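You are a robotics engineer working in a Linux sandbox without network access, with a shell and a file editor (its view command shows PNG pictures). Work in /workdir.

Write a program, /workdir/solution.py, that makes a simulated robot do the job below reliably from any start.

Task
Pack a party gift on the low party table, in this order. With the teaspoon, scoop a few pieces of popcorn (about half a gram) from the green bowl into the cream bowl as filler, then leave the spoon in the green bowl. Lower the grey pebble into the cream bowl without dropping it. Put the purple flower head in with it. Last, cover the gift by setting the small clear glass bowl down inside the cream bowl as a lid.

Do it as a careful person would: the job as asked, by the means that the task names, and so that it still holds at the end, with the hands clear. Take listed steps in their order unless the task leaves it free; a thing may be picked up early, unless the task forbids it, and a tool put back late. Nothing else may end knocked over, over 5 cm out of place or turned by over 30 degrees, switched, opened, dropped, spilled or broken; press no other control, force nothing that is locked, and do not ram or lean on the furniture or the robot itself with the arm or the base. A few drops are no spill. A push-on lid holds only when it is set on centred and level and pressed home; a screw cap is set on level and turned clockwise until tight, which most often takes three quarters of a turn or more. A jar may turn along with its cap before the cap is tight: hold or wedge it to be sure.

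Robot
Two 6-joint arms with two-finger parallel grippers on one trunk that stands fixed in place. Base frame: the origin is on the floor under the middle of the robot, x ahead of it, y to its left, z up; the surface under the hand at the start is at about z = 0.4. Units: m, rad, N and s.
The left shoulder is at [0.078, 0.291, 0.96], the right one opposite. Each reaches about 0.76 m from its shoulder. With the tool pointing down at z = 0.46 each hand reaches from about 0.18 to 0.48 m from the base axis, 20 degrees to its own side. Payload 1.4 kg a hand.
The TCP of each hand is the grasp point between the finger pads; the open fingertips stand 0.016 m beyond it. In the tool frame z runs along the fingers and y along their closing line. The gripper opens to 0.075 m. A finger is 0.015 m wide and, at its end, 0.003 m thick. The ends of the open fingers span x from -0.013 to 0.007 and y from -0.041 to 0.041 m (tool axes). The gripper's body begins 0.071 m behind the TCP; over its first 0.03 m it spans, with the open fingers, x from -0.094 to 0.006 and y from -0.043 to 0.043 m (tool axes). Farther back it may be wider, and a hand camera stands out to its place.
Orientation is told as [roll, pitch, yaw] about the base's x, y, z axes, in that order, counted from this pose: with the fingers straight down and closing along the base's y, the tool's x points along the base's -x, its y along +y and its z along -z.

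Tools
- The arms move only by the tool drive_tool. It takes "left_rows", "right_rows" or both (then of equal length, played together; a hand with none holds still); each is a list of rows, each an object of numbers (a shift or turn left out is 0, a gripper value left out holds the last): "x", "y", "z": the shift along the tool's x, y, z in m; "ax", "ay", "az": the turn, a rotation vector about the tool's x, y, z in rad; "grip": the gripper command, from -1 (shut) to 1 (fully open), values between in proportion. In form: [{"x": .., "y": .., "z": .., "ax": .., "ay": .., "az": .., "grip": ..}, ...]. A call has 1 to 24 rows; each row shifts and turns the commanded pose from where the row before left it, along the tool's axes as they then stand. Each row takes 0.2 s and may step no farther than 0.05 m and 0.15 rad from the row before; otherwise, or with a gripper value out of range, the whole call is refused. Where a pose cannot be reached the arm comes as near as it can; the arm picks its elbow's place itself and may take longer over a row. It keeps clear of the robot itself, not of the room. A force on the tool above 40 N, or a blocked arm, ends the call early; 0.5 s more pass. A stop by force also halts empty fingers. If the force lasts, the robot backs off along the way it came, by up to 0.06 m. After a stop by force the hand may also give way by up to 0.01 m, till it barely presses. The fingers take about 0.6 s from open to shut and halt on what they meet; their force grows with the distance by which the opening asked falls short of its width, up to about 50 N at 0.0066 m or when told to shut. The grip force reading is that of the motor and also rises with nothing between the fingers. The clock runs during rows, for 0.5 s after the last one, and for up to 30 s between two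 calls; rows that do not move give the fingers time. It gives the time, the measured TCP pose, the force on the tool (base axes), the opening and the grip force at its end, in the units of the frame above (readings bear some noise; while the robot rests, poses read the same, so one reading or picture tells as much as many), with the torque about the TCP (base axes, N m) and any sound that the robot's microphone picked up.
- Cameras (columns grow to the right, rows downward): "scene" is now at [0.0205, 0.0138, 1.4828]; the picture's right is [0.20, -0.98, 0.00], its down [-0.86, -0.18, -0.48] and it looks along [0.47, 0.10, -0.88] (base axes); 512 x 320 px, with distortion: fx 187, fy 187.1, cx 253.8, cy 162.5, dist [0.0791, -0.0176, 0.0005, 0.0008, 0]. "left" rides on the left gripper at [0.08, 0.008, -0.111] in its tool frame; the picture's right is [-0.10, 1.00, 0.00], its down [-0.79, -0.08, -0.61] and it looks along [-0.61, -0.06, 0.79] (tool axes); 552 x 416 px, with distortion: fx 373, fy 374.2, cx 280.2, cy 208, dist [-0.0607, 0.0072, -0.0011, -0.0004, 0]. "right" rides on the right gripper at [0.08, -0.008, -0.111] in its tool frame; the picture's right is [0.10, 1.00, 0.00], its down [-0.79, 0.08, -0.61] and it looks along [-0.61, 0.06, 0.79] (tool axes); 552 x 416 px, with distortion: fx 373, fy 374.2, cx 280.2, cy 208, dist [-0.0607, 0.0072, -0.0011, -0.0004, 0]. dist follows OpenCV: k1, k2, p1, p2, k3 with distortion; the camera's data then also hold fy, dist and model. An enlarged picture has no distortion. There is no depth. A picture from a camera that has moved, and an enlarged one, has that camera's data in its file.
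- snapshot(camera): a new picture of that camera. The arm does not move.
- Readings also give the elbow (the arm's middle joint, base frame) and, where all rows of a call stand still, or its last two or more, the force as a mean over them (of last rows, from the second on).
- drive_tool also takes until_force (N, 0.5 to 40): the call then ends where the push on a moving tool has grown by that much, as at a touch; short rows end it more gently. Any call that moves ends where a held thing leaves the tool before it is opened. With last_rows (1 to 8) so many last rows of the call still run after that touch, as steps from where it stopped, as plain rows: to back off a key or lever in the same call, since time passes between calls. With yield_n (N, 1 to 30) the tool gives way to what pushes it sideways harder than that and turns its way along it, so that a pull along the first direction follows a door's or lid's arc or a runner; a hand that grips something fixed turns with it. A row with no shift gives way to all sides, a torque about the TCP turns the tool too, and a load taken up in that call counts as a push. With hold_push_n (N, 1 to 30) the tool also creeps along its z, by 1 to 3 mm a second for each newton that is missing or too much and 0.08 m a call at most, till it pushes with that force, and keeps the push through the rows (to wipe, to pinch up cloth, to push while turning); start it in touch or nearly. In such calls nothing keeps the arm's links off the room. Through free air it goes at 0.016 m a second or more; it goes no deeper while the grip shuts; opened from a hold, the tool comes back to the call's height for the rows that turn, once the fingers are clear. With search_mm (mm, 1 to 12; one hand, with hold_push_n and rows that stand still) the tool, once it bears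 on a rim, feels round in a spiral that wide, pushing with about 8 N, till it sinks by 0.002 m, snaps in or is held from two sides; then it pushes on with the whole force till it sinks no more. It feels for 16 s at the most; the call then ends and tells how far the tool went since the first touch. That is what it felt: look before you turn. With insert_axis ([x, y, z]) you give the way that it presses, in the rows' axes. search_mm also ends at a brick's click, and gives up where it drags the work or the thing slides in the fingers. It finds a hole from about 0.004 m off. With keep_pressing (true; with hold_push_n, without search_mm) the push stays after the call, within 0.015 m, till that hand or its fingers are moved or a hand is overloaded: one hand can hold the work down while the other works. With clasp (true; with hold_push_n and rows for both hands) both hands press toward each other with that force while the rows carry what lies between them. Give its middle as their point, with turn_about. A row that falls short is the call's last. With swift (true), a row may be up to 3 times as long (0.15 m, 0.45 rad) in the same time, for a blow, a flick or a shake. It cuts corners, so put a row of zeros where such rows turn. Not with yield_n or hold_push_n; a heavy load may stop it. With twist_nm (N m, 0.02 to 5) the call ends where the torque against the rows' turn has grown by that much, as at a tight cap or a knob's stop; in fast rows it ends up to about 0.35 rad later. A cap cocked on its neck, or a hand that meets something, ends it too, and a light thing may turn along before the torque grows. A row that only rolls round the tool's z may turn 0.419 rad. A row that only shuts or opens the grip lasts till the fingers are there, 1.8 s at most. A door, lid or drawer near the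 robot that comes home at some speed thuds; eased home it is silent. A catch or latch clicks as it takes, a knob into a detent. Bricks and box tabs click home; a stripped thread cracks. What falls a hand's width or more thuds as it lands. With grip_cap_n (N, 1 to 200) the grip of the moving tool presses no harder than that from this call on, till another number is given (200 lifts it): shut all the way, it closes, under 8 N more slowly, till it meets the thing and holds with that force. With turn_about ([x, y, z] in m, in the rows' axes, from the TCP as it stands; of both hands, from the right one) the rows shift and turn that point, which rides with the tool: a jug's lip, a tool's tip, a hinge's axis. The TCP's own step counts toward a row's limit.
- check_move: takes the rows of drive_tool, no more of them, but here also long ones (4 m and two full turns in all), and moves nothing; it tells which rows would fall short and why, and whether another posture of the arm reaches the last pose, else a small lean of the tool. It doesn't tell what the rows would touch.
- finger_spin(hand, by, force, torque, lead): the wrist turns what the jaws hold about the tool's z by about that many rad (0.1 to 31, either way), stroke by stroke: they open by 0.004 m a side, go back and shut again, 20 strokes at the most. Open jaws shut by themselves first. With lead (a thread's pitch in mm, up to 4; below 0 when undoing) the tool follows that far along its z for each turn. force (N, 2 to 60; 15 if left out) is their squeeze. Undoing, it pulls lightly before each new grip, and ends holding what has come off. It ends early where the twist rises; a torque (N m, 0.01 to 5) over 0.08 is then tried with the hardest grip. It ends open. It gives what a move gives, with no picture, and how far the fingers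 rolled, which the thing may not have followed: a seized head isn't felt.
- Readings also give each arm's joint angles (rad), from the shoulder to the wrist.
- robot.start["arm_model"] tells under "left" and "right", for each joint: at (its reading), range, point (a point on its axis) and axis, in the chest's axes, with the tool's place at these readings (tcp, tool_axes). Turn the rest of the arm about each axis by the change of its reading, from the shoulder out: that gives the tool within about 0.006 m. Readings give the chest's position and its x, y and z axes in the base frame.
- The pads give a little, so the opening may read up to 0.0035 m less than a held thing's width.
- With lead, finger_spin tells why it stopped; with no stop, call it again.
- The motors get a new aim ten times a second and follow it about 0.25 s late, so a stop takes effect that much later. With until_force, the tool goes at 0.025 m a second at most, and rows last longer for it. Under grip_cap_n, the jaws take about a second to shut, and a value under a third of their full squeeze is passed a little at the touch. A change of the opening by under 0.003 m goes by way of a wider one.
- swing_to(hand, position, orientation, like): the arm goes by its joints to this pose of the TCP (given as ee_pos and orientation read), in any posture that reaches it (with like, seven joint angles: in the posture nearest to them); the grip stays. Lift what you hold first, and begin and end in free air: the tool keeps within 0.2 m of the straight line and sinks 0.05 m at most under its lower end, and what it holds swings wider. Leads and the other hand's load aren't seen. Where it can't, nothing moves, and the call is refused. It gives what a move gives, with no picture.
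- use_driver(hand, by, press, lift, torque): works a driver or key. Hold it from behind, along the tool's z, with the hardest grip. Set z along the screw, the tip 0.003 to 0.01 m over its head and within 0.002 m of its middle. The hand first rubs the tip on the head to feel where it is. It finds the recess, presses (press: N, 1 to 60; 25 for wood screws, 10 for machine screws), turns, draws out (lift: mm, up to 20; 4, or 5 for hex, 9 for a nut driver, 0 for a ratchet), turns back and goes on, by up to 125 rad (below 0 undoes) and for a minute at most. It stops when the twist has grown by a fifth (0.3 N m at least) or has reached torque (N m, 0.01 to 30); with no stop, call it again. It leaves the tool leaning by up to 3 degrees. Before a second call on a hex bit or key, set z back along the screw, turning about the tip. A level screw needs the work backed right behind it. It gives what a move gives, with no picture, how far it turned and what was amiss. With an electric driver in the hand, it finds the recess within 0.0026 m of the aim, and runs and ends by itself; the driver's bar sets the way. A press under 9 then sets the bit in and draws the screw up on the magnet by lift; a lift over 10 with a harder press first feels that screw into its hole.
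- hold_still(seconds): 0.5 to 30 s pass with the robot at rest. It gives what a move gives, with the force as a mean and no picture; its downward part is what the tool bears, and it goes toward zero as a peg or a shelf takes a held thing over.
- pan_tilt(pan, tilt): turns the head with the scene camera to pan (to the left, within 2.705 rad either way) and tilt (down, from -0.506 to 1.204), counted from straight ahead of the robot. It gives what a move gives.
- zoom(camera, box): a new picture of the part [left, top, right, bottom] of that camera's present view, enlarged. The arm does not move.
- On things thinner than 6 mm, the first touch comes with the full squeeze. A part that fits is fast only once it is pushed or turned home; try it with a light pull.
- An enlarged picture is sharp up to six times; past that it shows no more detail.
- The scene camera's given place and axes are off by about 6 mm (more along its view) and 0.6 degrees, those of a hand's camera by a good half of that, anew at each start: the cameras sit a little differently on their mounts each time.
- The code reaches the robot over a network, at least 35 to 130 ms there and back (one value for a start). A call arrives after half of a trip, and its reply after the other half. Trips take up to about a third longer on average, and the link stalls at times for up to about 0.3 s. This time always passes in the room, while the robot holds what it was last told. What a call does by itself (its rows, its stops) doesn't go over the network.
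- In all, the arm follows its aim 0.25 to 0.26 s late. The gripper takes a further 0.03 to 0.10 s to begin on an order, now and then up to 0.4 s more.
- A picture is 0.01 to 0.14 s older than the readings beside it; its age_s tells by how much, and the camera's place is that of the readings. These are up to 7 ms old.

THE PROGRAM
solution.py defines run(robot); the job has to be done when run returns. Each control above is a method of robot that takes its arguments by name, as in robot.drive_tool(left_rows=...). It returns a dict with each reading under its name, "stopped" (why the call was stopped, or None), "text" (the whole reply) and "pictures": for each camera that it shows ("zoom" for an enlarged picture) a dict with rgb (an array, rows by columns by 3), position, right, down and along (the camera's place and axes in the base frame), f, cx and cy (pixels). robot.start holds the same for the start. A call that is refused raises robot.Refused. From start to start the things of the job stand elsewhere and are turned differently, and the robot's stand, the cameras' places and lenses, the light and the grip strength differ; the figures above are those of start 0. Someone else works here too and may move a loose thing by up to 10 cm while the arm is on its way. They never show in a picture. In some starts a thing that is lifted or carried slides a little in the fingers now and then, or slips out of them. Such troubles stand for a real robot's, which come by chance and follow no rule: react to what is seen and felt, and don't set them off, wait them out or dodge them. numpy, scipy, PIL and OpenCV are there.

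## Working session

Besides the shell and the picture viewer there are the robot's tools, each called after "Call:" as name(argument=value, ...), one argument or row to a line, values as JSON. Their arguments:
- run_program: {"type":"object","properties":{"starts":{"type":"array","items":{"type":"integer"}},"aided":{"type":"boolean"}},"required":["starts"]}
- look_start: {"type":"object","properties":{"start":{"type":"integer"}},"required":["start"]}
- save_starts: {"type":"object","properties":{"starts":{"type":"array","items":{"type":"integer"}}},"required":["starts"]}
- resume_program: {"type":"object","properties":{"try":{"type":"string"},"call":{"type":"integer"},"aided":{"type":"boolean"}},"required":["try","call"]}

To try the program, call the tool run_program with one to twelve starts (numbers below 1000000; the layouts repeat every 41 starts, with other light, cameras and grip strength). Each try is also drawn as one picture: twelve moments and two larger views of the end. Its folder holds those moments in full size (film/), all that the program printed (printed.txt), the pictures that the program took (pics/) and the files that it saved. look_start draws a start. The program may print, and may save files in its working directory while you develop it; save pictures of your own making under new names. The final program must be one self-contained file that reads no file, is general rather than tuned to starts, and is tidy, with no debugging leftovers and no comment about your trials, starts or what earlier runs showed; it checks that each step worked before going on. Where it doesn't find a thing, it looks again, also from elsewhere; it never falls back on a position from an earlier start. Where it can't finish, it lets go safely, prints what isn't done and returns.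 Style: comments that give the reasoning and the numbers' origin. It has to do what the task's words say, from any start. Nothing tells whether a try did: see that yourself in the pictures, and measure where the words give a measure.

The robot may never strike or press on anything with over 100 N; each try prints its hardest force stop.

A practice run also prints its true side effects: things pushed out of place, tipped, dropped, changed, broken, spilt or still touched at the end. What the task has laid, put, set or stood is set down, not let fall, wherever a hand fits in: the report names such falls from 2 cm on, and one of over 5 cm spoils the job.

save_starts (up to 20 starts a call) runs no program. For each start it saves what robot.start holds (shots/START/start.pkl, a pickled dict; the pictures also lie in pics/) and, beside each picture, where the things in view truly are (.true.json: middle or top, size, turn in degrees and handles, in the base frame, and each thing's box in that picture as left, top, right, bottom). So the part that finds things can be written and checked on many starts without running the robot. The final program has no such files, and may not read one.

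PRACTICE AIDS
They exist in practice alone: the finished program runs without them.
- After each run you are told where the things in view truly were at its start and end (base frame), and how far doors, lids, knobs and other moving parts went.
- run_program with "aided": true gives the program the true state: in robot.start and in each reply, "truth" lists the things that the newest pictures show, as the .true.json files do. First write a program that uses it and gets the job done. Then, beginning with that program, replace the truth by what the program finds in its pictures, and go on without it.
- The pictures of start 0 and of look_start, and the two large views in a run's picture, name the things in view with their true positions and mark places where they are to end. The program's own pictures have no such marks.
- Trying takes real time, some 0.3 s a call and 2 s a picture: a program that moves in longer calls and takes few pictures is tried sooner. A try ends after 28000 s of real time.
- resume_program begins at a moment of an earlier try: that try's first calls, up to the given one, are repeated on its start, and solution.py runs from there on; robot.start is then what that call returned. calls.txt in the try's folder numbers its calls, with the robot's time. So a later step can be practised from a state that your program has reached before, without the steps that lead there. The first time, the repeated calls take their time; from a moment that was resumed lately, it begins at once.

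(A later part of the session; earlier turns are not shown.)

```bash
cd /workdir; cat src/40_motion.py src/50_world.py src/60_planning.py
```

```text
# --------------------------------------------------------------------------- moving

# How far friction leaves each joint behind its command (rad), from the readings of slow moves.
LAG = np.array([0.003, 0.012, 0.004, 0.004, 0.004, 0.004])
WIDEST = 75 * MM
NOTHING = np.zeros((0, 3))  # the points of an empty hand's load
CLEAR = TABLE + 0.09  # hand and load travel above this; a bowl with the spoon in it is 80 mm high


class Hand:
    """Moves one arm so that its tool truly gets to a pose.

    Two errors are made up for. The belief tells what the readings get wrong.
    Friction acts like play: a joint stops LAG short of its command, so every
    command leads by that much in the way that the joint is turning.
    """

    def __init__(self, world, side):
        self.world, self.side, self.chain = world, side, world.chains[side]
        self.aim = self.command = self.joints
        self.way = self.run = np.zeros(6)  # each joint's last direction, and how far it went so
        self.squeeze = 200  # the cap on the fingers' force
        self.source = None  # the pose from which the thing in the fingers was taken
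        # Within the joints' ranges, the shoulder keeps from turning into the trunk, the
        # elbow from being straight, and the wrist from folding the camera onto the forearm.
        self.low = np.maximum(self.chain.low + LAG, [-np.inf, 0, 0.42, -1.0, -np.inf, -np.inf])
        self.high = np.minimum(self.chain.high - LAG, [0.93] + [np.inf] * 5)

    @property
    def joints(self):
        return self.world.joints[self.side]

    @property
    def opening(self):
        return self.world.openings[self.side]

    @property
    def holds(self):
        """The name of the thing in the fingers, or None."""
        holders = self.world.belief.holder
        return next((name for name in holders if holders[name] == self.side), None)

    def pose(self):
        return self.world.belief.tool(self.side, self.world.joints)

    def held(self):
        """The pose of the thing in the fingers, in the tool's frame."""
        return np.linalg.inv(self.pose()) @ self.world.where(self.holds)

    def load(self):
        return apply(self.held(), SKINS[self.holds]) if self.holds else NOTHING

    def has_lost(self):
        """The fingers keep pressing, so they shut when a thing slips out. Empty they read 0-0.6 mm."""
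        return self.holds is not None and self.opening < 1 * MM

    def posture(self, pose):
        """The readings at which the tool has this pose."""
        return self.chain.inverse(pose) - self.world.belief.joint_error(self.side)

    def reserve(self, pose):
        """How far (rad) the posture for a pose is from the nearest limit; below 0 if beyond."""
        posture = self.posture(pose)
        return np.nan_to_num(np.minimum(posture - self.low, self.high - posture).min(-1), nan=-1)

    def within_reach(self, pose):
        """The pose, drawn toward the shoulder by as much as it takes to reach it."""
        way, back = bearing(place_of(pose) - self.chain.base), np.arange(0, 80, 0.5) * MM
        poses = shift(-back * np.cos(way), -back * np.sin(way)) @ pose
        return poses[np.argmax(self.reserve(poses) >= 0)]

    def play(self, postures, touching=False):
        """Go through postures, one each 0.2 s. In touch, the unmade part of a move is kept."""
        if not np.all(np.isfinite(postures)):
            raise Trouble("a pose is out of reach")
        rows = []
        for posture in np.clip(postures, self.chain.low + LAG, self.chain.high - LAG):
            change = posture - self.aim
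            moves = abs(change) > 0.001  # the readings' last digit
            way = np.where(moves, np.sign(change), self.way)
            self.run = self.run * (way == self.way) + abs(change) * moves
            self.aim, self.way = np.where(moves, posture, self.aim), way
            command = np.where(moves, posture + way * LAG, self.command)
            before, after = self.chain.forward(np.array([self.command, command]))
            for pose in between(before, after, 0.049, 0.148):  # the limits of a row
                step = map(float, six_of(np.linalg.inv(before) @ pose))
                rows.append(dict(zip(("x", "y", "z", "ax", "ay", "az"), step)))
                before = pose
            self.command = command
        for first in range(0, len(rows), 24):
            self.drive(rows[first:first + 24])
            if self.has_lost():
                self.halt(f"the {self.holds} has slipped out")
        if not touching:
            # A joint that followed is at the edge of its play, whatever the sums say.
            followed = self.run - (self.aim - self.joints) * self.way > 0.0015
            lead = np.where(followed, self.way * LAG, np.clip(self.command - self.joints, -LAG, LAG))
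            short = np.linalg.norm(place_of(self.aimed_pose() - self.pose()))
            self.aim, self.command, self.run = self.joints, self.joints + lead, np.zeros(6)
            if short > 30 * MM:  # a free move ends within 12 mm
                raise Trouble(f"the {self.side} arm fell short")

    def drive(self, rows, **options):
        stopped = self.world.call("drive_tool", **{self.side + "_rows": rows}, **options)["stopped"]
        if stopped:
            self.halt(stopped)

    def halt(self, reason):
        self.aim = self.command = self.joints
        self.run = np.zeros(6)
        raise Trouble(f"the {self.side} arm halted: {reason}")

    def follow(self, poses, step=25 * MM, swing=6 * DEG, touching=False):
        """Go along straight lines through these poses, at most step and swing in 0.2 s."""
        way = [self.aimed_pose()]
        for pose in poses:
            way.extend(between(way[-1], pose, step, swing))
        self.play(self.posture(np.array(way[1:])), touching)

    def move(self, pose, **pace):
        self.follow([pose], **pace)

    def settle(self, pose, within=1.8 * MM):
        """Take out what a move has left over, slowly; a turn counts at 10 cm from the tool."""
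        for _ in range(3):
            error = six_of(np.linalg.inv(self.pose()) @ pose)
            if np.linalg.norm(error * [1, 1, 1, 0.1, 0.1, 0.1]) < within:
                return
            self.move(pose, step=1.5 * MM)

    def travel(self, pose, step=35 * MM, swing=8 * DEG):
        """Rise until hand and load are clear, swing across by the joints, and come down to pose.

        Between two postures that the arm can take it can take all, which does not hold
        for a straight line near the edge of its reach.
        """
        points = np.concatenate([*hand_parts(self.side, self.opening), self.load()])
        error, here = self.world.belief.joint_error(self.side), self.pose()

        def lowest(poses):
            return apply(poses, points)[..., Z].min()

        for extra in np.arange(5, 100, 15) * MM:  # what hangs from the hand may dip on the way
            ends = [shift(z=max(CLEAR + extra - lowest(end), 0)) @ end for end in (here, pose)]
            corners = self.posture(np.array([here, *ends, pose]))
            if lowest(self.chain.forward(np.linspace(*corners[1:3], 20) + error)) > CLEAR:
                break
        postures = []
        for a, b in zip(corners, corners[1:]):
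            if np.all(np.isfinite(b - a)) and abs(b - a).max() < 0.002:
                continue
            fine = np.linspace(a, b, 201)
            poses = self.chain.forward(fine)
            length = np.linalg.norm(np.diff(place_of(poses), axis=0), axis=1).sum()
            count = np.nan_to_num(max(length / step, np.linalg.norm(b - a) / swing / 1.3))
            postures.extend(np.linspace(a, b, int(count) + 2)[1:])
        self.play(np.array(postures or [corners[-1]]))

    def aimed_pose(self):
        """Where the tool would be if nothing were in its way."""
        return self.chain.forward(self.aim + self.world.belief.joint_error(self.side))

    def feel_down(self, farthest, step=2 * MM):
        """Sink in small steps until something bears the hand; tells whether it did.

        Friction hides a light touch from the force reading, but it shows in how far
        the tool stays behind its aim: up to 2 mm in free air, and 3 mm at about 6 N.
        """
        start = self.pose()
        for depth in np.arange(step, farthest + step, step):
            self.move(self.within_reach(shift(z=-depth) @ start), touching=True)
            if self.pose()[Z, 3] - self.aimed_pose()[Z, 3] > 2.7 * MM:
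                return True
        return False

    def rise(self, height, step=15 * MM):
        self.move(shift(z=height) @ self.pose(), step=step)

    def grip(self, opening, force=200):
        """Open or shut the fingers to this width, pressing with that force at most."""
        grip = float(np.clip(2 * opening / WIDEST - 1, -1, 1))
        self.squeeze = force
        self.drive([{"grip": grip}], grip_cap_n=force)
        return self.opening


# --------------------------------------------------------------------------- the world


class World:
    """The robot, its two hands, and what is known of the things on the table."""

    def __init__(self, robot):
        self.robot = robot
        self.chains = {side: Chain(robot.start, side) for side in ARMS}
        self.belief = Belief(self.chains)
        self.joints = None
        self.read(robot.start)
        self.hands = {side: Hand(self, side) for side in ARMS}
        self.lenses = dict(robot.start["pictures"])
        self.mounts = {side: np.linalg.inv(self.chains[side].forward(self.joints[side]))
                       @ camera_pose(self.lenses[side]) for side in ARMS}
        self.papers = {camera: [] for camera in self.lenses}
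        self.table_view = self.table_corners = None
        self.handled = set()  # the things that the fingers have been at

    def read(self, reading):
        joints = {side: np.array(reading[side + "_joint angles"])[JOINTS] for side in ARMS}
        for side in ARMS if self.joints else ():
            self.belief.travel(side, np.linalg.norm(joints[side] - self.joints[side]))
        self.reading, self.joints = reading, joints
        self.openings = {side: reading[side + "_grip_width"] for side in ARMS}

    def call(self, control, **arguments):
        reply = getattr(self.robot, control)(**arguments)
        if "left_joint angles" in reply:
            self.read(reply)
        return reply

    def where(self, name):
        return self.belief.thing(name, self.joints)

    def place(self, name):
        return place_of(self.where(name))

    def turn_head(self, pan, tilt):
        self.call("pan_tilt", pan=pan, tilt=tilt)
        picture = self.call("snapshot", camera="scene")["pictures"]["scene"]
        self.mounts["scene"] = camera_pose(picture)

    def view(self, camera, point=None, size=None):
        """A new view; with point, enlarged to show about size (m) from top to bottom there."""
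        if point is None:
            picture = self.call("snapshot", camera=camera)["pictures"][camera]
        else:
            lens, pose = self.lenses[camera], self.mounts[camera]
            if camera in ARMS:
                pose = self.hands[camera].pose() @ pose
            point = apply(np.linalg.inv(pose), np.array([point]))[0]
            ray = point[:2] / point[Z]
            ray = ray * np.polyval([lens["dist"][1], lens["dist"][0], 1], ray @ ray)
            whole = np.array(lens["rgb"].shape[1::-1])
            half = whole / 2 * np.clip(size * lens["f"] / point[Z] / whole[1], 1 / 6, 1)
            middle = np.clip(ray * lens["f"] + [lens["cx"], lens["cy"]], half, whole - half)
            frame = [float(edge) for edge in (*middle - half, *middle + half)]
            picture = self.call("zoom", camera=camera, box=frame)["pictures"]["zoom"]
        return View(picture, camera, self.mounts[camera], self.joints, self.openings, self.belief,
                    self.papers[camera])

    def learn(self, name, sighting):
        """Take a sighting into the belief, unless it does not fit what is known."""
        view, belief = sighting.view, self.belief

        def misfit(state):
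            pose = np.linalg.inv(view.pose(state)) @ belief.thing(name, view.joints, state)
            return sighting.errors(pose) / sighting.noise

        arms = [side for side in ARMS if side in (view.camera, belief.holder[name])]
        entries = [name, view.camera + " camera"] + arms + [side + " give" for side in arms]
        return belief.update(misfit, entries, limit=50)

    def ground(self, name, point):
        """The point under this one that the thing would rest on: in a bowl, or on the table."""
        height = TABLE
        if name == "glass bowl" and self.is_over(point, "cream bowl"):
            height += BOWL_FLOOR + PEBBLE_SIZE[Z]
        elif name in ("pebble", "flower") and any(self.is_over(point, bowl) for bowl in VESSELS):
            height += BOWL_FLOOR
        return np.r_[point[:2], height]

    def stands(self, name):
        """Whether the thing has been found, and is in no hand."""
        return name in self.belief.anchor and not self.belief.holder[name]

    def is_over(self, point, bowl):
        return self.stands(bowl) and apart(point, self.place(bowl)) < 55 * MM

    def settle(self, name, pose):
        """The thing has been moved or let go: it rests at about this pose."""
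        foot = self.ground(name, place_of(pose))
        spread = ON_TABLE if foot[Z] == TABLE else ANYHOW
        if name == "pebble" and self.is_over(foot, "glass bowl"):
            spread = IN_BOWL
        self.belief.put(name, shift(*foot) @ turn(Z, bearing(pose[:3, X])), spread)

    def accept(self, name, sighting):
        """Learn from a sighting. If it does not fit, the thing has been moved, or it is a poor one."""
        if self.stands(name):
            if self.learn(name, sighting):
                return
            if apart(place_of(sighting.pose), self.place(name)) < 12 * MM and sighting.share < 0.9:
                return
        self.settle(name, sighting.pose)
        self.learn(name, sighting)

    def see(self, view, name, reach=0.13):
        """Find a thing near where it was; tells whether.

        The reach covers the 10 cm by which someone else may have moved it.
        """
        middle = self.ground(name, self.place(name))
        sighting = LOOKS[name].find(view, middle, reach, self.where(name))
        if sighting:
            self.accept(name, sighting)
        return sighting is not None

    def find_table(self, view):
        """The table's top is the convex hull of the largest patch of plain paper."""
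        paper = cv2.morphologyEx(view.bare(), cv2.MORPH_OPEN, np.ones((5, 5)))
        patches = cv2.findContours(paper, cv2.RETR_EXTERNAL, cv2.CHAIN_APPROX_SIMPLE)[0]
        self.table_view = view
        self.table_corners = cv2.convexHull(max(patches, key=cv2.contourArea))[:, 0]

    def inland(self, points):
        """How far inside the paper's edge these points lie."""
        corners = self.table_view.on_level(self.table_corners, TABLE)[:, :2]
        sides = ConvexHull(corners).equations
        return -(points[..., :2] @ sides[:, :2].T + sides[:, 2]).max(-1)

    def find_fingers(self, views):
        """The fingertips' places in a hand's pictures tell how its camera sits on it."""
        view = views[0]
        half = view.openings[view.camera] / 2
        for sign in (-1, 1):
            tip = (FINGERTIP + [0, half, 0]) * [1, sign, 1]

            def pixel(state, tip=tip):
                mount = view.mount @ nudge(self.belief.entry(view.camera + " camera", state))
                return view.flatten(apply(np.linalg.inv(mount), tip[None]))[0]

            found = [fingertip(v, pixel(None)) for v in views]
            found = [p for p in found if p is not None]
            if found:
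                seen = np.median(found, axis=0)
                self.belief.update(lambda state: pixel(state) - seen, [view.camera + " camera"], 20)

    def room(self, points, ignore=()):
        """The least distance of each set of points from the bowls."""
        room = np.ones(points.shape[:-2])
        for name, vessel in VESSELS.items():
            if self.stands(name) and name not in ignore:
                room = np.minimum(room, vessel.distance(points, self.place(name)).min(-1, initial=1))
        return room


# --------------------------------------------------------------------------- choosing poses

CLUTTER = 12 * MM  # what the hand's body keeps above the table: brushes lie there, 6 mm high


def outward(hand, point):
    """The direction from the hand's shoulder to a point."""
    return bearing(np.asarray(point) - hand.chain.base)


def fingertips(pose, opening):
    """The corners of both fingers' ends."""
    corners = box([-7, 6], [0, 3], [16]) + [0, opening / 2, 0]
    return apply(pose, np.r_[corners, corners * [1, -1, 1]])


def lowered(pose, opening, height):
    """The pose moved up or down until the fingers' lowest corner is at that height."""
    return shift(z=height - fingertips(pose, opening)[..., Z].min(-1)) @ pose


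def choose(hand, ways, cost, opening, load=NOTHING, ignore=(), least_room=1 * MM):
    """The index of the best of these ways, each a row of poses, or None if none will do.

    A way has to be within reach, and to keep the hand and its load (points in the tool
    frame) off the bowls. Costs count like radians of unwanted turn; joints within 0.08
    rad of a limit add to them, and so does room of less than 10 mm.
    """
    reserve = hand.reserve(ways).min(-1)
    cost = np.where(reserve >= 0, cost + 5 * np.maximum(0.08 - reserve, 0), np.inf)
    points = hand_skin(hand.side, opening)
    body = points[:, Z] < -60 * MM
    order, best = np.argsort(cost), (np.inf, None)
    for first in range(0, min(len(order), 1500), 10):
        batch = order[first:first + 10]
        if cost[batch[0]] >= best[0]:
            break
        placed = apply(ways[batch], points)
        room = np.minimum(hand.world.room(placed, ignore),
                          placed[..., body, Z].min(-1) - TABLE - CLUTTER)
        room = np.minimum(room, hand.world.room(apply(ways[batch], load), ignore)).min(-1)
        total = np.where(room > least_room, cost[batch] + 60 * np.maximum(0.01 - room, 0), np.inf)
        if total.min() < best[0]:
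            best = total.min(), batch[total.argmin()]
    return best[1]


def best_way(hand, ways, *arguments, **options):
    best = choose(hand, ways, *arguments, **options)
    if best is None:
        raise Trouble(f"the {hand.side} arm has no way to get there")
    return ways[best]


def raised(poses, *heights):
    """For each of the poses, a row of it lifted by these heights."""
    return shift(z=np.array(heights)) @ poses[:, None]


def vantage(hand, point, distance, aside=0.0, least_lean=0.0):
    """A pose from which the camera looks down on point, at about that distance.

    The point is put a quarter of the way up the picture, where no finger hides it.
    """
    azimuth, lean, far = grid(np.arange(-30, 31, 10) * DEG, np.arange(least_lean, 0.9, 5 * DEG),
                              distance * np.array([1, 1.15, 1.3, 1.5]))
    poses = aimed(outward(hand, point) + aside + azimuth, lean)
    sight = place_of(poses @ hand.world.mounts[hand.side] @ shift(0, -0.27 * far, far))
    poses = shift(*(point - sight).T) @ poses
    cost = lean + 3 * far + 0.3 * abs(azimuth) + 100 * np.maximum(CLEAR + 0.02 - poses[:, Z, 3], 0)
    return best_way(hand, poses[:, None], cost, WIDEST, hand.load())[0]
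```

```bash
cd /workdir; cat src/65_search.py src/68_handling.py src/37_popcorn.py src/20_belief.py src/15_shapes.py
```

```text
# --------------------------------------------------------------------------- looking for things

BOWLS = ("green bowl", "cream bowl")


def park(hand):
    """Up and out to the side, where the arm hides nothing from the head."""
    sign = 1 if hand.side == "left" else -1
    hand.travel(shift(0.33, sign * 0.46, 0.70) @ aimed(sign * 0.5, 0.0))


def pick_out(world, names, views, middles):
    """Take in the best sighting of each thing in these views. Gives the names not found."""
    missing = []
    for name in names:
        found = [LOOKS[name].find(view, middle, 0.24) for view, middle in zip(views, middles)]
        best = max(filter(None, found), key=lambda s: s.score * s.share * s.shown, default=None)
        if best:
            world.accept(name, best)
        else:
            missing.append(name)
    return missing


def search(world, *names):
    """Look for things all over the table: with the head, and then with the hands' cameras."""
    for hand in world.hands.values():
        park(hand)
    middles = [np.array([0.47, y, TABLE]) for y in (-0.26, 0, 0.26)]
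    names = pick_out(world, names, [world.view("scene", m, 0.42) for m in middles], middles)
    for side, ys in (("left", (0.1, 0.3)), ("right", (-0.1, -0.3))):
        hand = world.hands[side]
        for middle in (np.array([0.48, y, TABLE]) for y in ys if names):
            hand.travel(vantage(hand, middle, 0.33))
            names = pick_out(world, names, [world.view(side)], [middle])
            park(hand)
    if names:
        raise Trouble(f"the {names[0]} is not to be found")


def glance(hand, name):
    """One picture from the hand: tells whether the thing was found in it.

    The bowls are taken in whenever they show, since they tie the views together.
    """
    world = hand.world
    view = world.view(hand.side)
    for bowl in VESSELS:
        if bowl != name and world.stands(bowl):
            in_view = np.isfinite(view.sample(view.light, view.pixels(world.place(bowl)[None])))
            world.see(view, bowl, reach=0.13 if in_view else 0.03)
    return world.see(view, name)


def has_stayed(hand, name):
    """Look, without moving, whether a thing is still where it was. Someone may have moved it."""
    world = hand.world
    before = world.place(name)
    seen = glance(hand, name) or world.see(world.view("scene", before, 0.35), name)
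    return seen and apart(world.place(name), before) < 12 * MM


def calibrate(hand, bowl):
    """Three views of a bowl from different sides show how the arm's readings err."""
    world, views = hand.world, []
    inward = 1 if hand.side == "right" else -1
    hand.grip(WIDEST)
    for distance, aside, lean in ((0.33, 0, 0), (0.28, 0.5, 0), (0.25, -0.3, 25 * DEG)):
        hand.travel(vantage(hand, world.place(bowl) + [0, 0, 0.05], distance, inward * aside, lean))
        views.append(world.view(hand.side))
        for name in BOWLS:
            world.see(views[-1], name)
    world.find_fingers(views)


def inspect(hand, name):
    """Find a thing from close by. If it does not show, look from elsewhere, then all over."""
    world = hand.world
    for aside in (0, 0.6, 0, -0.6, 0.3):
        before = world.place(name)
        hand.travel(vantage(hand, before + [0, 0, LOOKS[name].height], 0.23, aside))
        if glance(hand, name):
            if apart(world.place(name), before) < 40 * MM:  # else it was at the picture's edge
                return
        elif aside:
            search(world, name)
    raise Trouble(f"the {name} does not show from close by")


# --------------------------------------------------------------------------- taking and letting go
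# A grasp is a pose of the tool in the thing's frame.

# How well a thing's pose in the fingers is known: along it, across the closing line, and upward.
IN_HAND = np.array([2 * MM, 0.5 * MM, 1.5 * MM, 4 * DEG, 2 * DEG, 1 * DEG])
HOVER = 50 * MM


def pinch(axes, opening, point, clearance=0.0):
    """Poses with these axes that have point between the fingers, and their ends at that height."""
    pose = lowered(axes, opening, clearance)
    along = (point[..., Z] - pose[..., Z, 3]) / pose[..., Z, Z]
    offset = point - place_of(pose) - along[..., None] * pose[..., :3, Z]
    return shift(offset[..., X], offset[..., Y]) @ pose


def best_grasp(hand, name, grasps, cost, opening, **options):
    """The best of these grasps, or None. Feeling for the table takes 5 mm of reach beyond it."""
    ways = raised(hand.world.where(name) @ grasps, -5 * MM, HOVER)
    ways[hand.reserve(ways[:, 0]) > 0, 0, Z, 3] += 5 * MM
    best = choose(hand, ways, cost, opening, **options)
    return None if best is None else grasps[best]


def come_down(hand, name, grasp, opening, above=0.0):
    """Bring the open fingers down to a grasp, or to that much above it, with a look on the way."""
    world = hand.world
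    hand.grip(opening)
    hand.travel(shift(z=HOVER) @ world.where(name) @ grasp)
    if not has_stayed(hand, name):
        raise Trouble(f"the {name} is not where it was")
    world.handled.add(name)
    goal = hand.within_reach(shift(z=above) @ world.where(name) @ grasp)
    near = goal @ shift(z=-20 * MM)
    hand.move(near, step=10 * MM)
    hand.settle(near)
    hand.move(goal, step=4 * MM)


def touch_down(hand, name, grasp, opening):
    """Come down to a grasp on a flat thing: the last millimetres are felt, not seen."""
    come_down(hand, name, grasp, opening, above=6 * MM)
    if not hand.feel_down(24 * MM):
        raise Trouble("the fingers did not find the table")


def draw_in(hand, name, points):
    """Lay a fingertip on a thing that is too far to grasp, and draw it 5 cm nearer.

    points are the places for the finger, in the thing's frame; the nearest is best. The
    finger clings to the thing better than the paper does. The arm reaches farthest
    with the fingers open, leaning by 47 degrees and rolled by 45.
    """
    world, strokes, costs = hand.world, [], []
    aside, spin = grid(np.arange(-40, 41, 20) * DEG, np.array([45, -45]) * DEG)
    for point in apply(world.where(name), points):
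        way = outward(hand, point)
        back = shift(-0.06 * np.cos(way), -0.06 * np.sin(way))  # the arm gives way by 1-2 cm
        for axes, turned in zip(aimed(way + aside, 47 * DEG, spin), abs(aside)):
            tips = fingertips(axes, WIDEST)
            pose = shift(*point - tips[tips[:, Z].argmin()]) @ axes
            start = hand.within_reach(pose)
            strokes.append([start, back @ start, pose])
            costs.append(turned + 20 * apart(point, hand.chain.base)
                         + 100 * apart(place_of(start), place_of(pose)))
    strokes = np.array(strokes)
    best = choose(hand, strokes[:, :2], np.array(costs), WIDEST)
    if best is None:
        raise Trouble(f"the {name} is out of reach")
    come_down(hand, name, np.linalg.inv(world.where(name)) @ strokes[best, 2], WIDEST, above=6 * MM)
    hand.feel_down(14 * MM)
    stroke = place_of(strokes[best, 1] - strokes[best, 0])
    hand.move(shift(*stroke) @ hand.aimed_pose(), step=4 * MM, touching=True)
    hand.rise(HOVER)


def take(hand, name, grasp, force, least, most):
    """Shut the fingers, which have to stop at a width between least and most."""
    world, opening = hand.world, hand.opening
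    if not least < hand.grip(0, force) < most:
        hand.grip(opening)
        raise Trouble(f"the fingers missed the {name}")
    # The fingers centre the thing; only its place across the closing line is taken from sight.
    across = np.cross(grasp[:3, Y], [0, 0, 1])
    error = place_of(np.linalg.inv(world.where(name)) @ hand.pose()) - place_of(grasp)
    grasp = shift(*across * (error @ across)) @ grasp
    hand.source = world.where(name)
    world.belief.put(name, np.linalg.inv(grasp), IN_HAND, hand.side)
    hand.rise(10 * MM, step=4 * MM)


def let_go(hand, gap):
    """Open the fingers by gap, draw them out along their length, and rise."""
    name = hand.holds
    pose = hand.world.where(name)
    hand.grip(hand.opening + gap)
    hand.world.settle(name, pose)
    out = hand.pose() @ shift(z=-25 * MM)
    hand.follow([out, shift(z=HOVER / 2) @ out], step=6 * MM)


def sink_to(hand, pose, above):
    near = shift(z=above + 15 * MM) @ pose
    hand.follow([shift(z=hand.pose()[Z, 3] - pose[Z, 3]) @ pose, near], step=10 * MM)
    hand.settle(near)
    hand.move(shift(z=above) @ pose, step=4 * MM)


def set_down(hand, pose, gap=16 * MM):
    """Set the held thing down by feel, so that it rests at this pose."""
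    tool = hand.within_reach(pose @ np.linalg.inv(hand.held()))
    if apart(place_of(tool), place_of(hand.pose())) > 20 * MM:
        hand.travel(shift(z=30 * MM) @ tool, step=20 * MM, swing=6 * DEG)
    sink_to(hand, tool, above=6 * MM)
    if not hand.feel_down(24 * MM):
        raise Trouble(f"the {hand.holds} did not come to rest")
    let_go(hand, gap)


def discs(view, likeness, middle, reach):
    """The centres of the pieces of popcorn within reach of middle, given on middle's level.

    Discs of a piece's size are laid on the map one by one. In a cluster the
    brightness tells where they belong, as each piece is lit on top and shaded around.
    """
    scale = view.focal / np.linalg.norm(middle - place_of(view.pose()))
    radius = scale * PIECE_SIZE[X] / 2
    likeness = np.float32(likeness * ~view.hidden)
    core = cv2.getStructuringElement(cv2.MORPH_ELLIPSE, (2 * round(0.8 * radius) + 1,) * 2)
    relief = np.subtract(*[cv2.GaussianBlur(view.light, (0, 0), k * radius) for k in (0.4, 1)])
    within = np.zeros(likeness.shape, np.uint8)
    cv2.circle(within, np.int32(view.pixels(middle[None])[0]), int(reach * scale), 1, -1)
    pixels = []
    while True:
        cover = cv2.filter2D(likeness, -1, core / core.sum()) * within
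        if cover.max() < 0.7:
            return view.on_level(np.reshape(pixels, (-1, 2)), middle[Z])
        pixels.append(cv2.minMaxLoc(np.where(cover < 0.7, -1, cover + relief))[3])
        cv2.circle(likeness, pixels[-1], round(radius), 0, -1)


def pieces_in_bowl(view, bowl):
    """The pieces are yellow or off-white; even the white are 0.1 less blue than the cream glaze."""
    glaze = np.concatenate([ring(r * MM, r * MM / 2) for r in range(10, 60, 10)]) + bowl
    usual = np.nanpercentile(view.sample(view.blue, view.pixels(glaze)), 60)
    return discs(view, ramp(usual - view.blue, 0.04, 0.08), bowl + [0, 0, 15 * MM], 48 * MM)


def pieces_on_spoon(view, cup):
    """The pieces are lighter than the paper behind, and less blue than the steel's highlights."""
    likeness = ramp(view.light, 0.1, 0.22) * ramp(view.blue, 0.27, 0.22)
    return discs(view, likeness, cup + [0, 0, 10 * MM], 30 * MM)
# --------------------------------------------------------------------------- belief

ARMS = ("left", "right")
THINGS = ("green bowl", "cream bowl", "glass bowl", "pebble", "flower", "spoon")

# Standard deviations of a thing's shift and turn along its own axes.
ON_TABLE = np.array([30 * MM, 30 * MM, 0.4 * MM, 0.2 * DEG, 0.2 * DEG, 20 * DEG])
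IN_BOWL = np.array([30 * MM, 30 * MM, 1.5 * MM, 4 * DEG, 4 * DEG, 20 * DEG])
ANYHOW = np.array([30 * MM, 30 * MM, 15 * MM, 20 * DEG, 20 * DEG, 20 * DEG])


def jacobian(function, at, which):
    value = function(at)
    steps = np.eye(len(at))[which] * 1e-5
    return value, np.transpose([function(at + step) - value for step in steps]) / 1e-5


class Belief:
    """A Kalman filter over all that the readings and the first guesses get wrong.

    Every entry has six numbers. An arm has its joints' zero errors, and a part
    that changes with the posture ("give"). A camera has the error of its mount,
    a thing the offset from the pose at which it was first put down here.
    """

    def __init__(self, chains):
        spreads = {"scene camera": [6 * MM, 6 * MM, 10 * MM] + [0.6 * DEG] * 3}
        for side in ARMS:
            spreads[side] = [1.2 * DEG] * 3 + [2 * DEG] * 3  # adds up to the stated 2-6 degrees
            spreads[side + " give"] = [0.25 * DEG] * 6
            spreads[side + " camera"] = [3.5 * MM, 3.5 * MM, 6 * MM] + [0.35 * DEG] * 3
        spreads.update({name: ON_TABLE for name in THINGS})
        self.slot = {name: np.arange(6) + 6 * k for k, name in enumerate(spreads)}
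        self.spreads = {name: np.array(spread) for name, spread in spreads.items()}
        self.mean = np.zeros(6 * len(spreads))
        self.cov = np.diag(np.concatenate(list(spreads.values())) ** 2)
        self.chains = chains
        self.anchor = {}  # a thing's pose, in the base frame or in its holder's tool frame
        self.holder = {}

    def entry(self, name, state=None):
        return (self.mean if state is None else state)[self.slot[name]]

    def joint_error(self, side, state=None):
        return self.entry(side, state) + self.entry(side + " give", state)

    def tool(self, side, joints, state=None):
        return self.chains[side].forward(joints[side] + self.joint_error(side, state))

    def thing(self, name, joints, state=None):
        pose = self.anchor[name] @ nudge(self.entry(name, state))
        return self.tool(self.holder[name], joints, state) @ pose if self.holder[name] else pose

    def put(self, name, pose, spread, holder=None):
        """Start afresh with a thing: it is at about this pose."""
        slot = self.slot[name]
        self.anchor[name], self.holder[name] = pose, holder
        self.mean[slot] = self.cov[slot] = self.cov[:, slot] = 0
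        self.cov[slot, slot] = np.square(spread)

    def travel(self, side, distance):
        """The joints have turned this far (rad); a radian makes the give all but new."""
        slot, kept = self.slot[side + " give"], np.exp(-distance)
        self.mean[slot] *= kept
        self.cov[slot] *= kept
        self.cov[:, slot] *= kept
        self.cov[slot, slot] += (1 - kept**2) * self.spreads[side + " give"] ** 2

    def update(self, misfit, names, limit=np.inf):
        """Take in a measurement, unless it is too unlikely (chi-square over limit).

        misfit gives, for a state, the measurement's errors in standard deviations;
        names are the entries that it depends on.
        """
        which = np.concatenate([self.slot[name] for name in dict.fromkeys(names)])
        prior, state = self.cov[np.ix_(which, which)], self.mean
        for _ in range(3):
            errors, slope = jacobian(misfit, state, which)
            weight = slope.T @ slope
            soften = np.linalg.inv(np.eye(len(which)) + weight @ prior)
            pull = soften @ slope.T @ (slope @ (state - self.mean)[which] - errors)
            state = self.mean + self.cov[:, which] @ pull
        if pull @ prior @ pull + np.sum(misfit(state) ** 2) > limit:
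            return False
        self.mean = state
        self.cov = self.cov - self.cov[:, which] @ soften @ weight @ self.cov[which]
        self.cov = (self.cov + self.cov.T) / 2
        return True


# --------------------------------------------------------------------------- shapes
# Measured in close-up pictures. A thing's frame has its origin under its middle,
# on what it stands on; x runs along it.

# Outer radius against height, from the foot to the rim. The walls are 3-4 mm thick.
BOWL_WALL = MM * np.array([(28, 1), (46.4, 10), (54.6, 20), (59, 30), (64.6, 40), (69.2, 50),
                           (72.2, 57), (70, 59.5)])
BOWL_LIP = MM * np.array([(72.2, 57), (71.6, 58.7), (70, 59.5)])
GLASS_WALL = MM * np.array([(28, 0), (43, 9), (53, 21), (59, 32), (62, 39)])
BOWL_FLOOR, BOWL_RIM = 4.5 * MM, 61 * MM
GLASS_FLOOR, GLASS_RIM = 4.5 * MM, 40 * MM

# Stations along the spoon from its tip to the handle's end: x, half width, height.
SPOON_LINE = MM * np.array([
    (70, 0.5, 7.5), (68, 4.5, 7.6), (64, 8.3, 7.9), (57, 11.8, 8.4), (47, 13.9, 9),
    (37, 12.8, 9.8), (30, 9, 10.8), (26, 4.8, 11.6), (23, 2.4, 12.2), (17, 2.1, 13),
    (0, 2.6, 10.8), (-20, 3.3, 6.5), (-43, 4.1, 2.6), (-58, 4.2, 1.3), (-66, 4, 1.8),
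    (-70, 1.5, 2.3)])
SPOON_CUP = np.array([47, 0, 2]) * MM  # the deepest place of its bowl
PEBBLE_SIZE = np.array([63, 41, 23]) * MM
# The dots painted on the pebble: the yellow one, then the large teal ones anticlockwise.
DAISY = MM * np.array([(0, 0, 21.8), (-2.5, -8.5, 20.9), (7.1, -5.6, 20.3), (6.5, 5.6, 20.8),
                       (-2.7, 8.3, 21.2)])
FLOWER_SIZE = np.array([48, 48, 12]) * MM
PETAL_TIPS = np.array([23, 7]) * MM  # their mean radius and height
PIECE_SIZE = np.full(3, 14 * MM)  # of popcorn


def ellipsoid(size):
    levels = np.linspace(-80, 80, 9) * DEG
    return np.concatenate([ring(np.cos(a), 1 + np.sin(a), 32) for a in levels]) * size / 2


def box(xs, ys, zs):
    return np.transpose(grid(xs, ys, zs)) * MM


def hand_parts(side, opening):
    """Corners of the hand's convex parts in the tool frame: two fingers, rack, motor, camera.

    The sizes are the stated ones, widened to what the pictures show of the fingers' roots.
    """
    tip, root = box([-7, 6], [0, 3], [16]), box([-94, 7], [0, 30], [-66])
    finger = np.stack([tip, root], 1).reshape(8, 3) + [0, opening / 2, 0]
    sideways = 8 if side == "left" else -8
    return [finger, finger * [1, -1, 1],
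            box([-94, 7], [-45, 45], [-66, -90]),
            box([-78, -10], [-32, 32], [-90, -200]),
            box([73, 104], [sideways - 13, sideways + 13], [-106, -138])]


FINGERTIP = np.array([4.7, 2.1, 15]) * MM  # what the camera sees as a tip, from the finger's face


def skin(corners, spacing):
    """Points over the surface of a six-sided part, given its corners in grid order."""
    corners = corners.reshape(2, 2, 2, 3)
    counts = [int(np.linalg.norm(np.diff(corners, axis=k), axis=-1).max() / spacing) + 2
              for k in range(3)]
    shares = np.transpose(grid(*[np.linspace(0, 1, count) for count in counts]))
    shares = shares[np.any(shares % 1 == 0, axis=1)]
    u, v, w = (np.c_[1 - share, share] for share in shares.T)
    return np.einsum("ni,nj,nk,ijkc->nc", u, v, w, corners)


def hand_skin(side, opening):
    """Points all over the hand, closest on the fingers and the camera, which come near things."""
    spacings = MM * np.array([7, 7, 12, 20, 7])
    return np.concatenate([skin(*part) for part in zip(hand_parts(side, opening), spacings)])


def spoon_skin():
    """Points along the spoon's edges and its underside, which lies 2-8 mm below them."""
    xs = np.arange(-70, 71, 3) * MM
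    widths, heights = (np.interp(xs, SPOON_LINE[::-1, X], SPOON_LINE[::-1, k]) for k in (Y, Z))
    keel = heights - np.interp(xs, MM * np.array([23, 35, 47, 60, 70]), MM * np.array([2, 8, 9, 6, 1]))
    return np.r_[np.c_[xs, widths, heights], np.c_[xs, -widths, heights], np.c_[xs, 0 * xs, keel]]


SKINS = {"spoon": spoon_skin(), "pebble": ellipsoid(PEBBLE_SIZE),
         "flower": np.concatenate([ring(r * PETAL_TIPS[0], 0, 16) for r in (0.3, 0.7, 1)]),
         "glass bowl": np.concatenate([ring(*level) for level in GLASS_WALL])}


class Vessel:
    """Distances to a round bowl, looked up in a table of its cross-section (1 mm cells)."""

    def __init__(self, wall, floor):
        outer = np.r_[[[0, 0]], wall]
        self.inner = np.c_[wall[:, 0] - 4 * MM, np.maximum(wall[:, 1] + 1 * MM, floor)]
        solid = np.zeros((200, 200), np.uint8)
        cv2.fillPoly(solid, [np.int32(np.r_[outer, self.inner[::-1], [[0, floor]]] / MM + 0.5)], 1)
        self.table = MM * (cv2.distanceTransform(1 - solid, cv2.DIST_L2, 5)
                           - cv2.distanceTransform(solid, cv2.DIST_L2, 5))

    def distance(self, points, foot):
        cells = [np.clip(length / MM + 0.5, 0, 199).astype(int)
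                 for length in (points[..., Z] - foot[Z], apart(points, foot))]
        return self.table[cells[0], cells[1]]

    def inside(self, radius):
        """The height of the inner surface at that distance from the middle."""
        return np.interp(radius, *self.inner[:-1].T)


VESSELS = {"green bowl": Vessel(BOWL_WALL, BOWL_FLOOR), "cream bowl": Vessel(BOWL_WALL, BOWL_FLOOR),
           "glass bowl": Vessel(GLASS_WALL, GLASS_FLOOR)}
```

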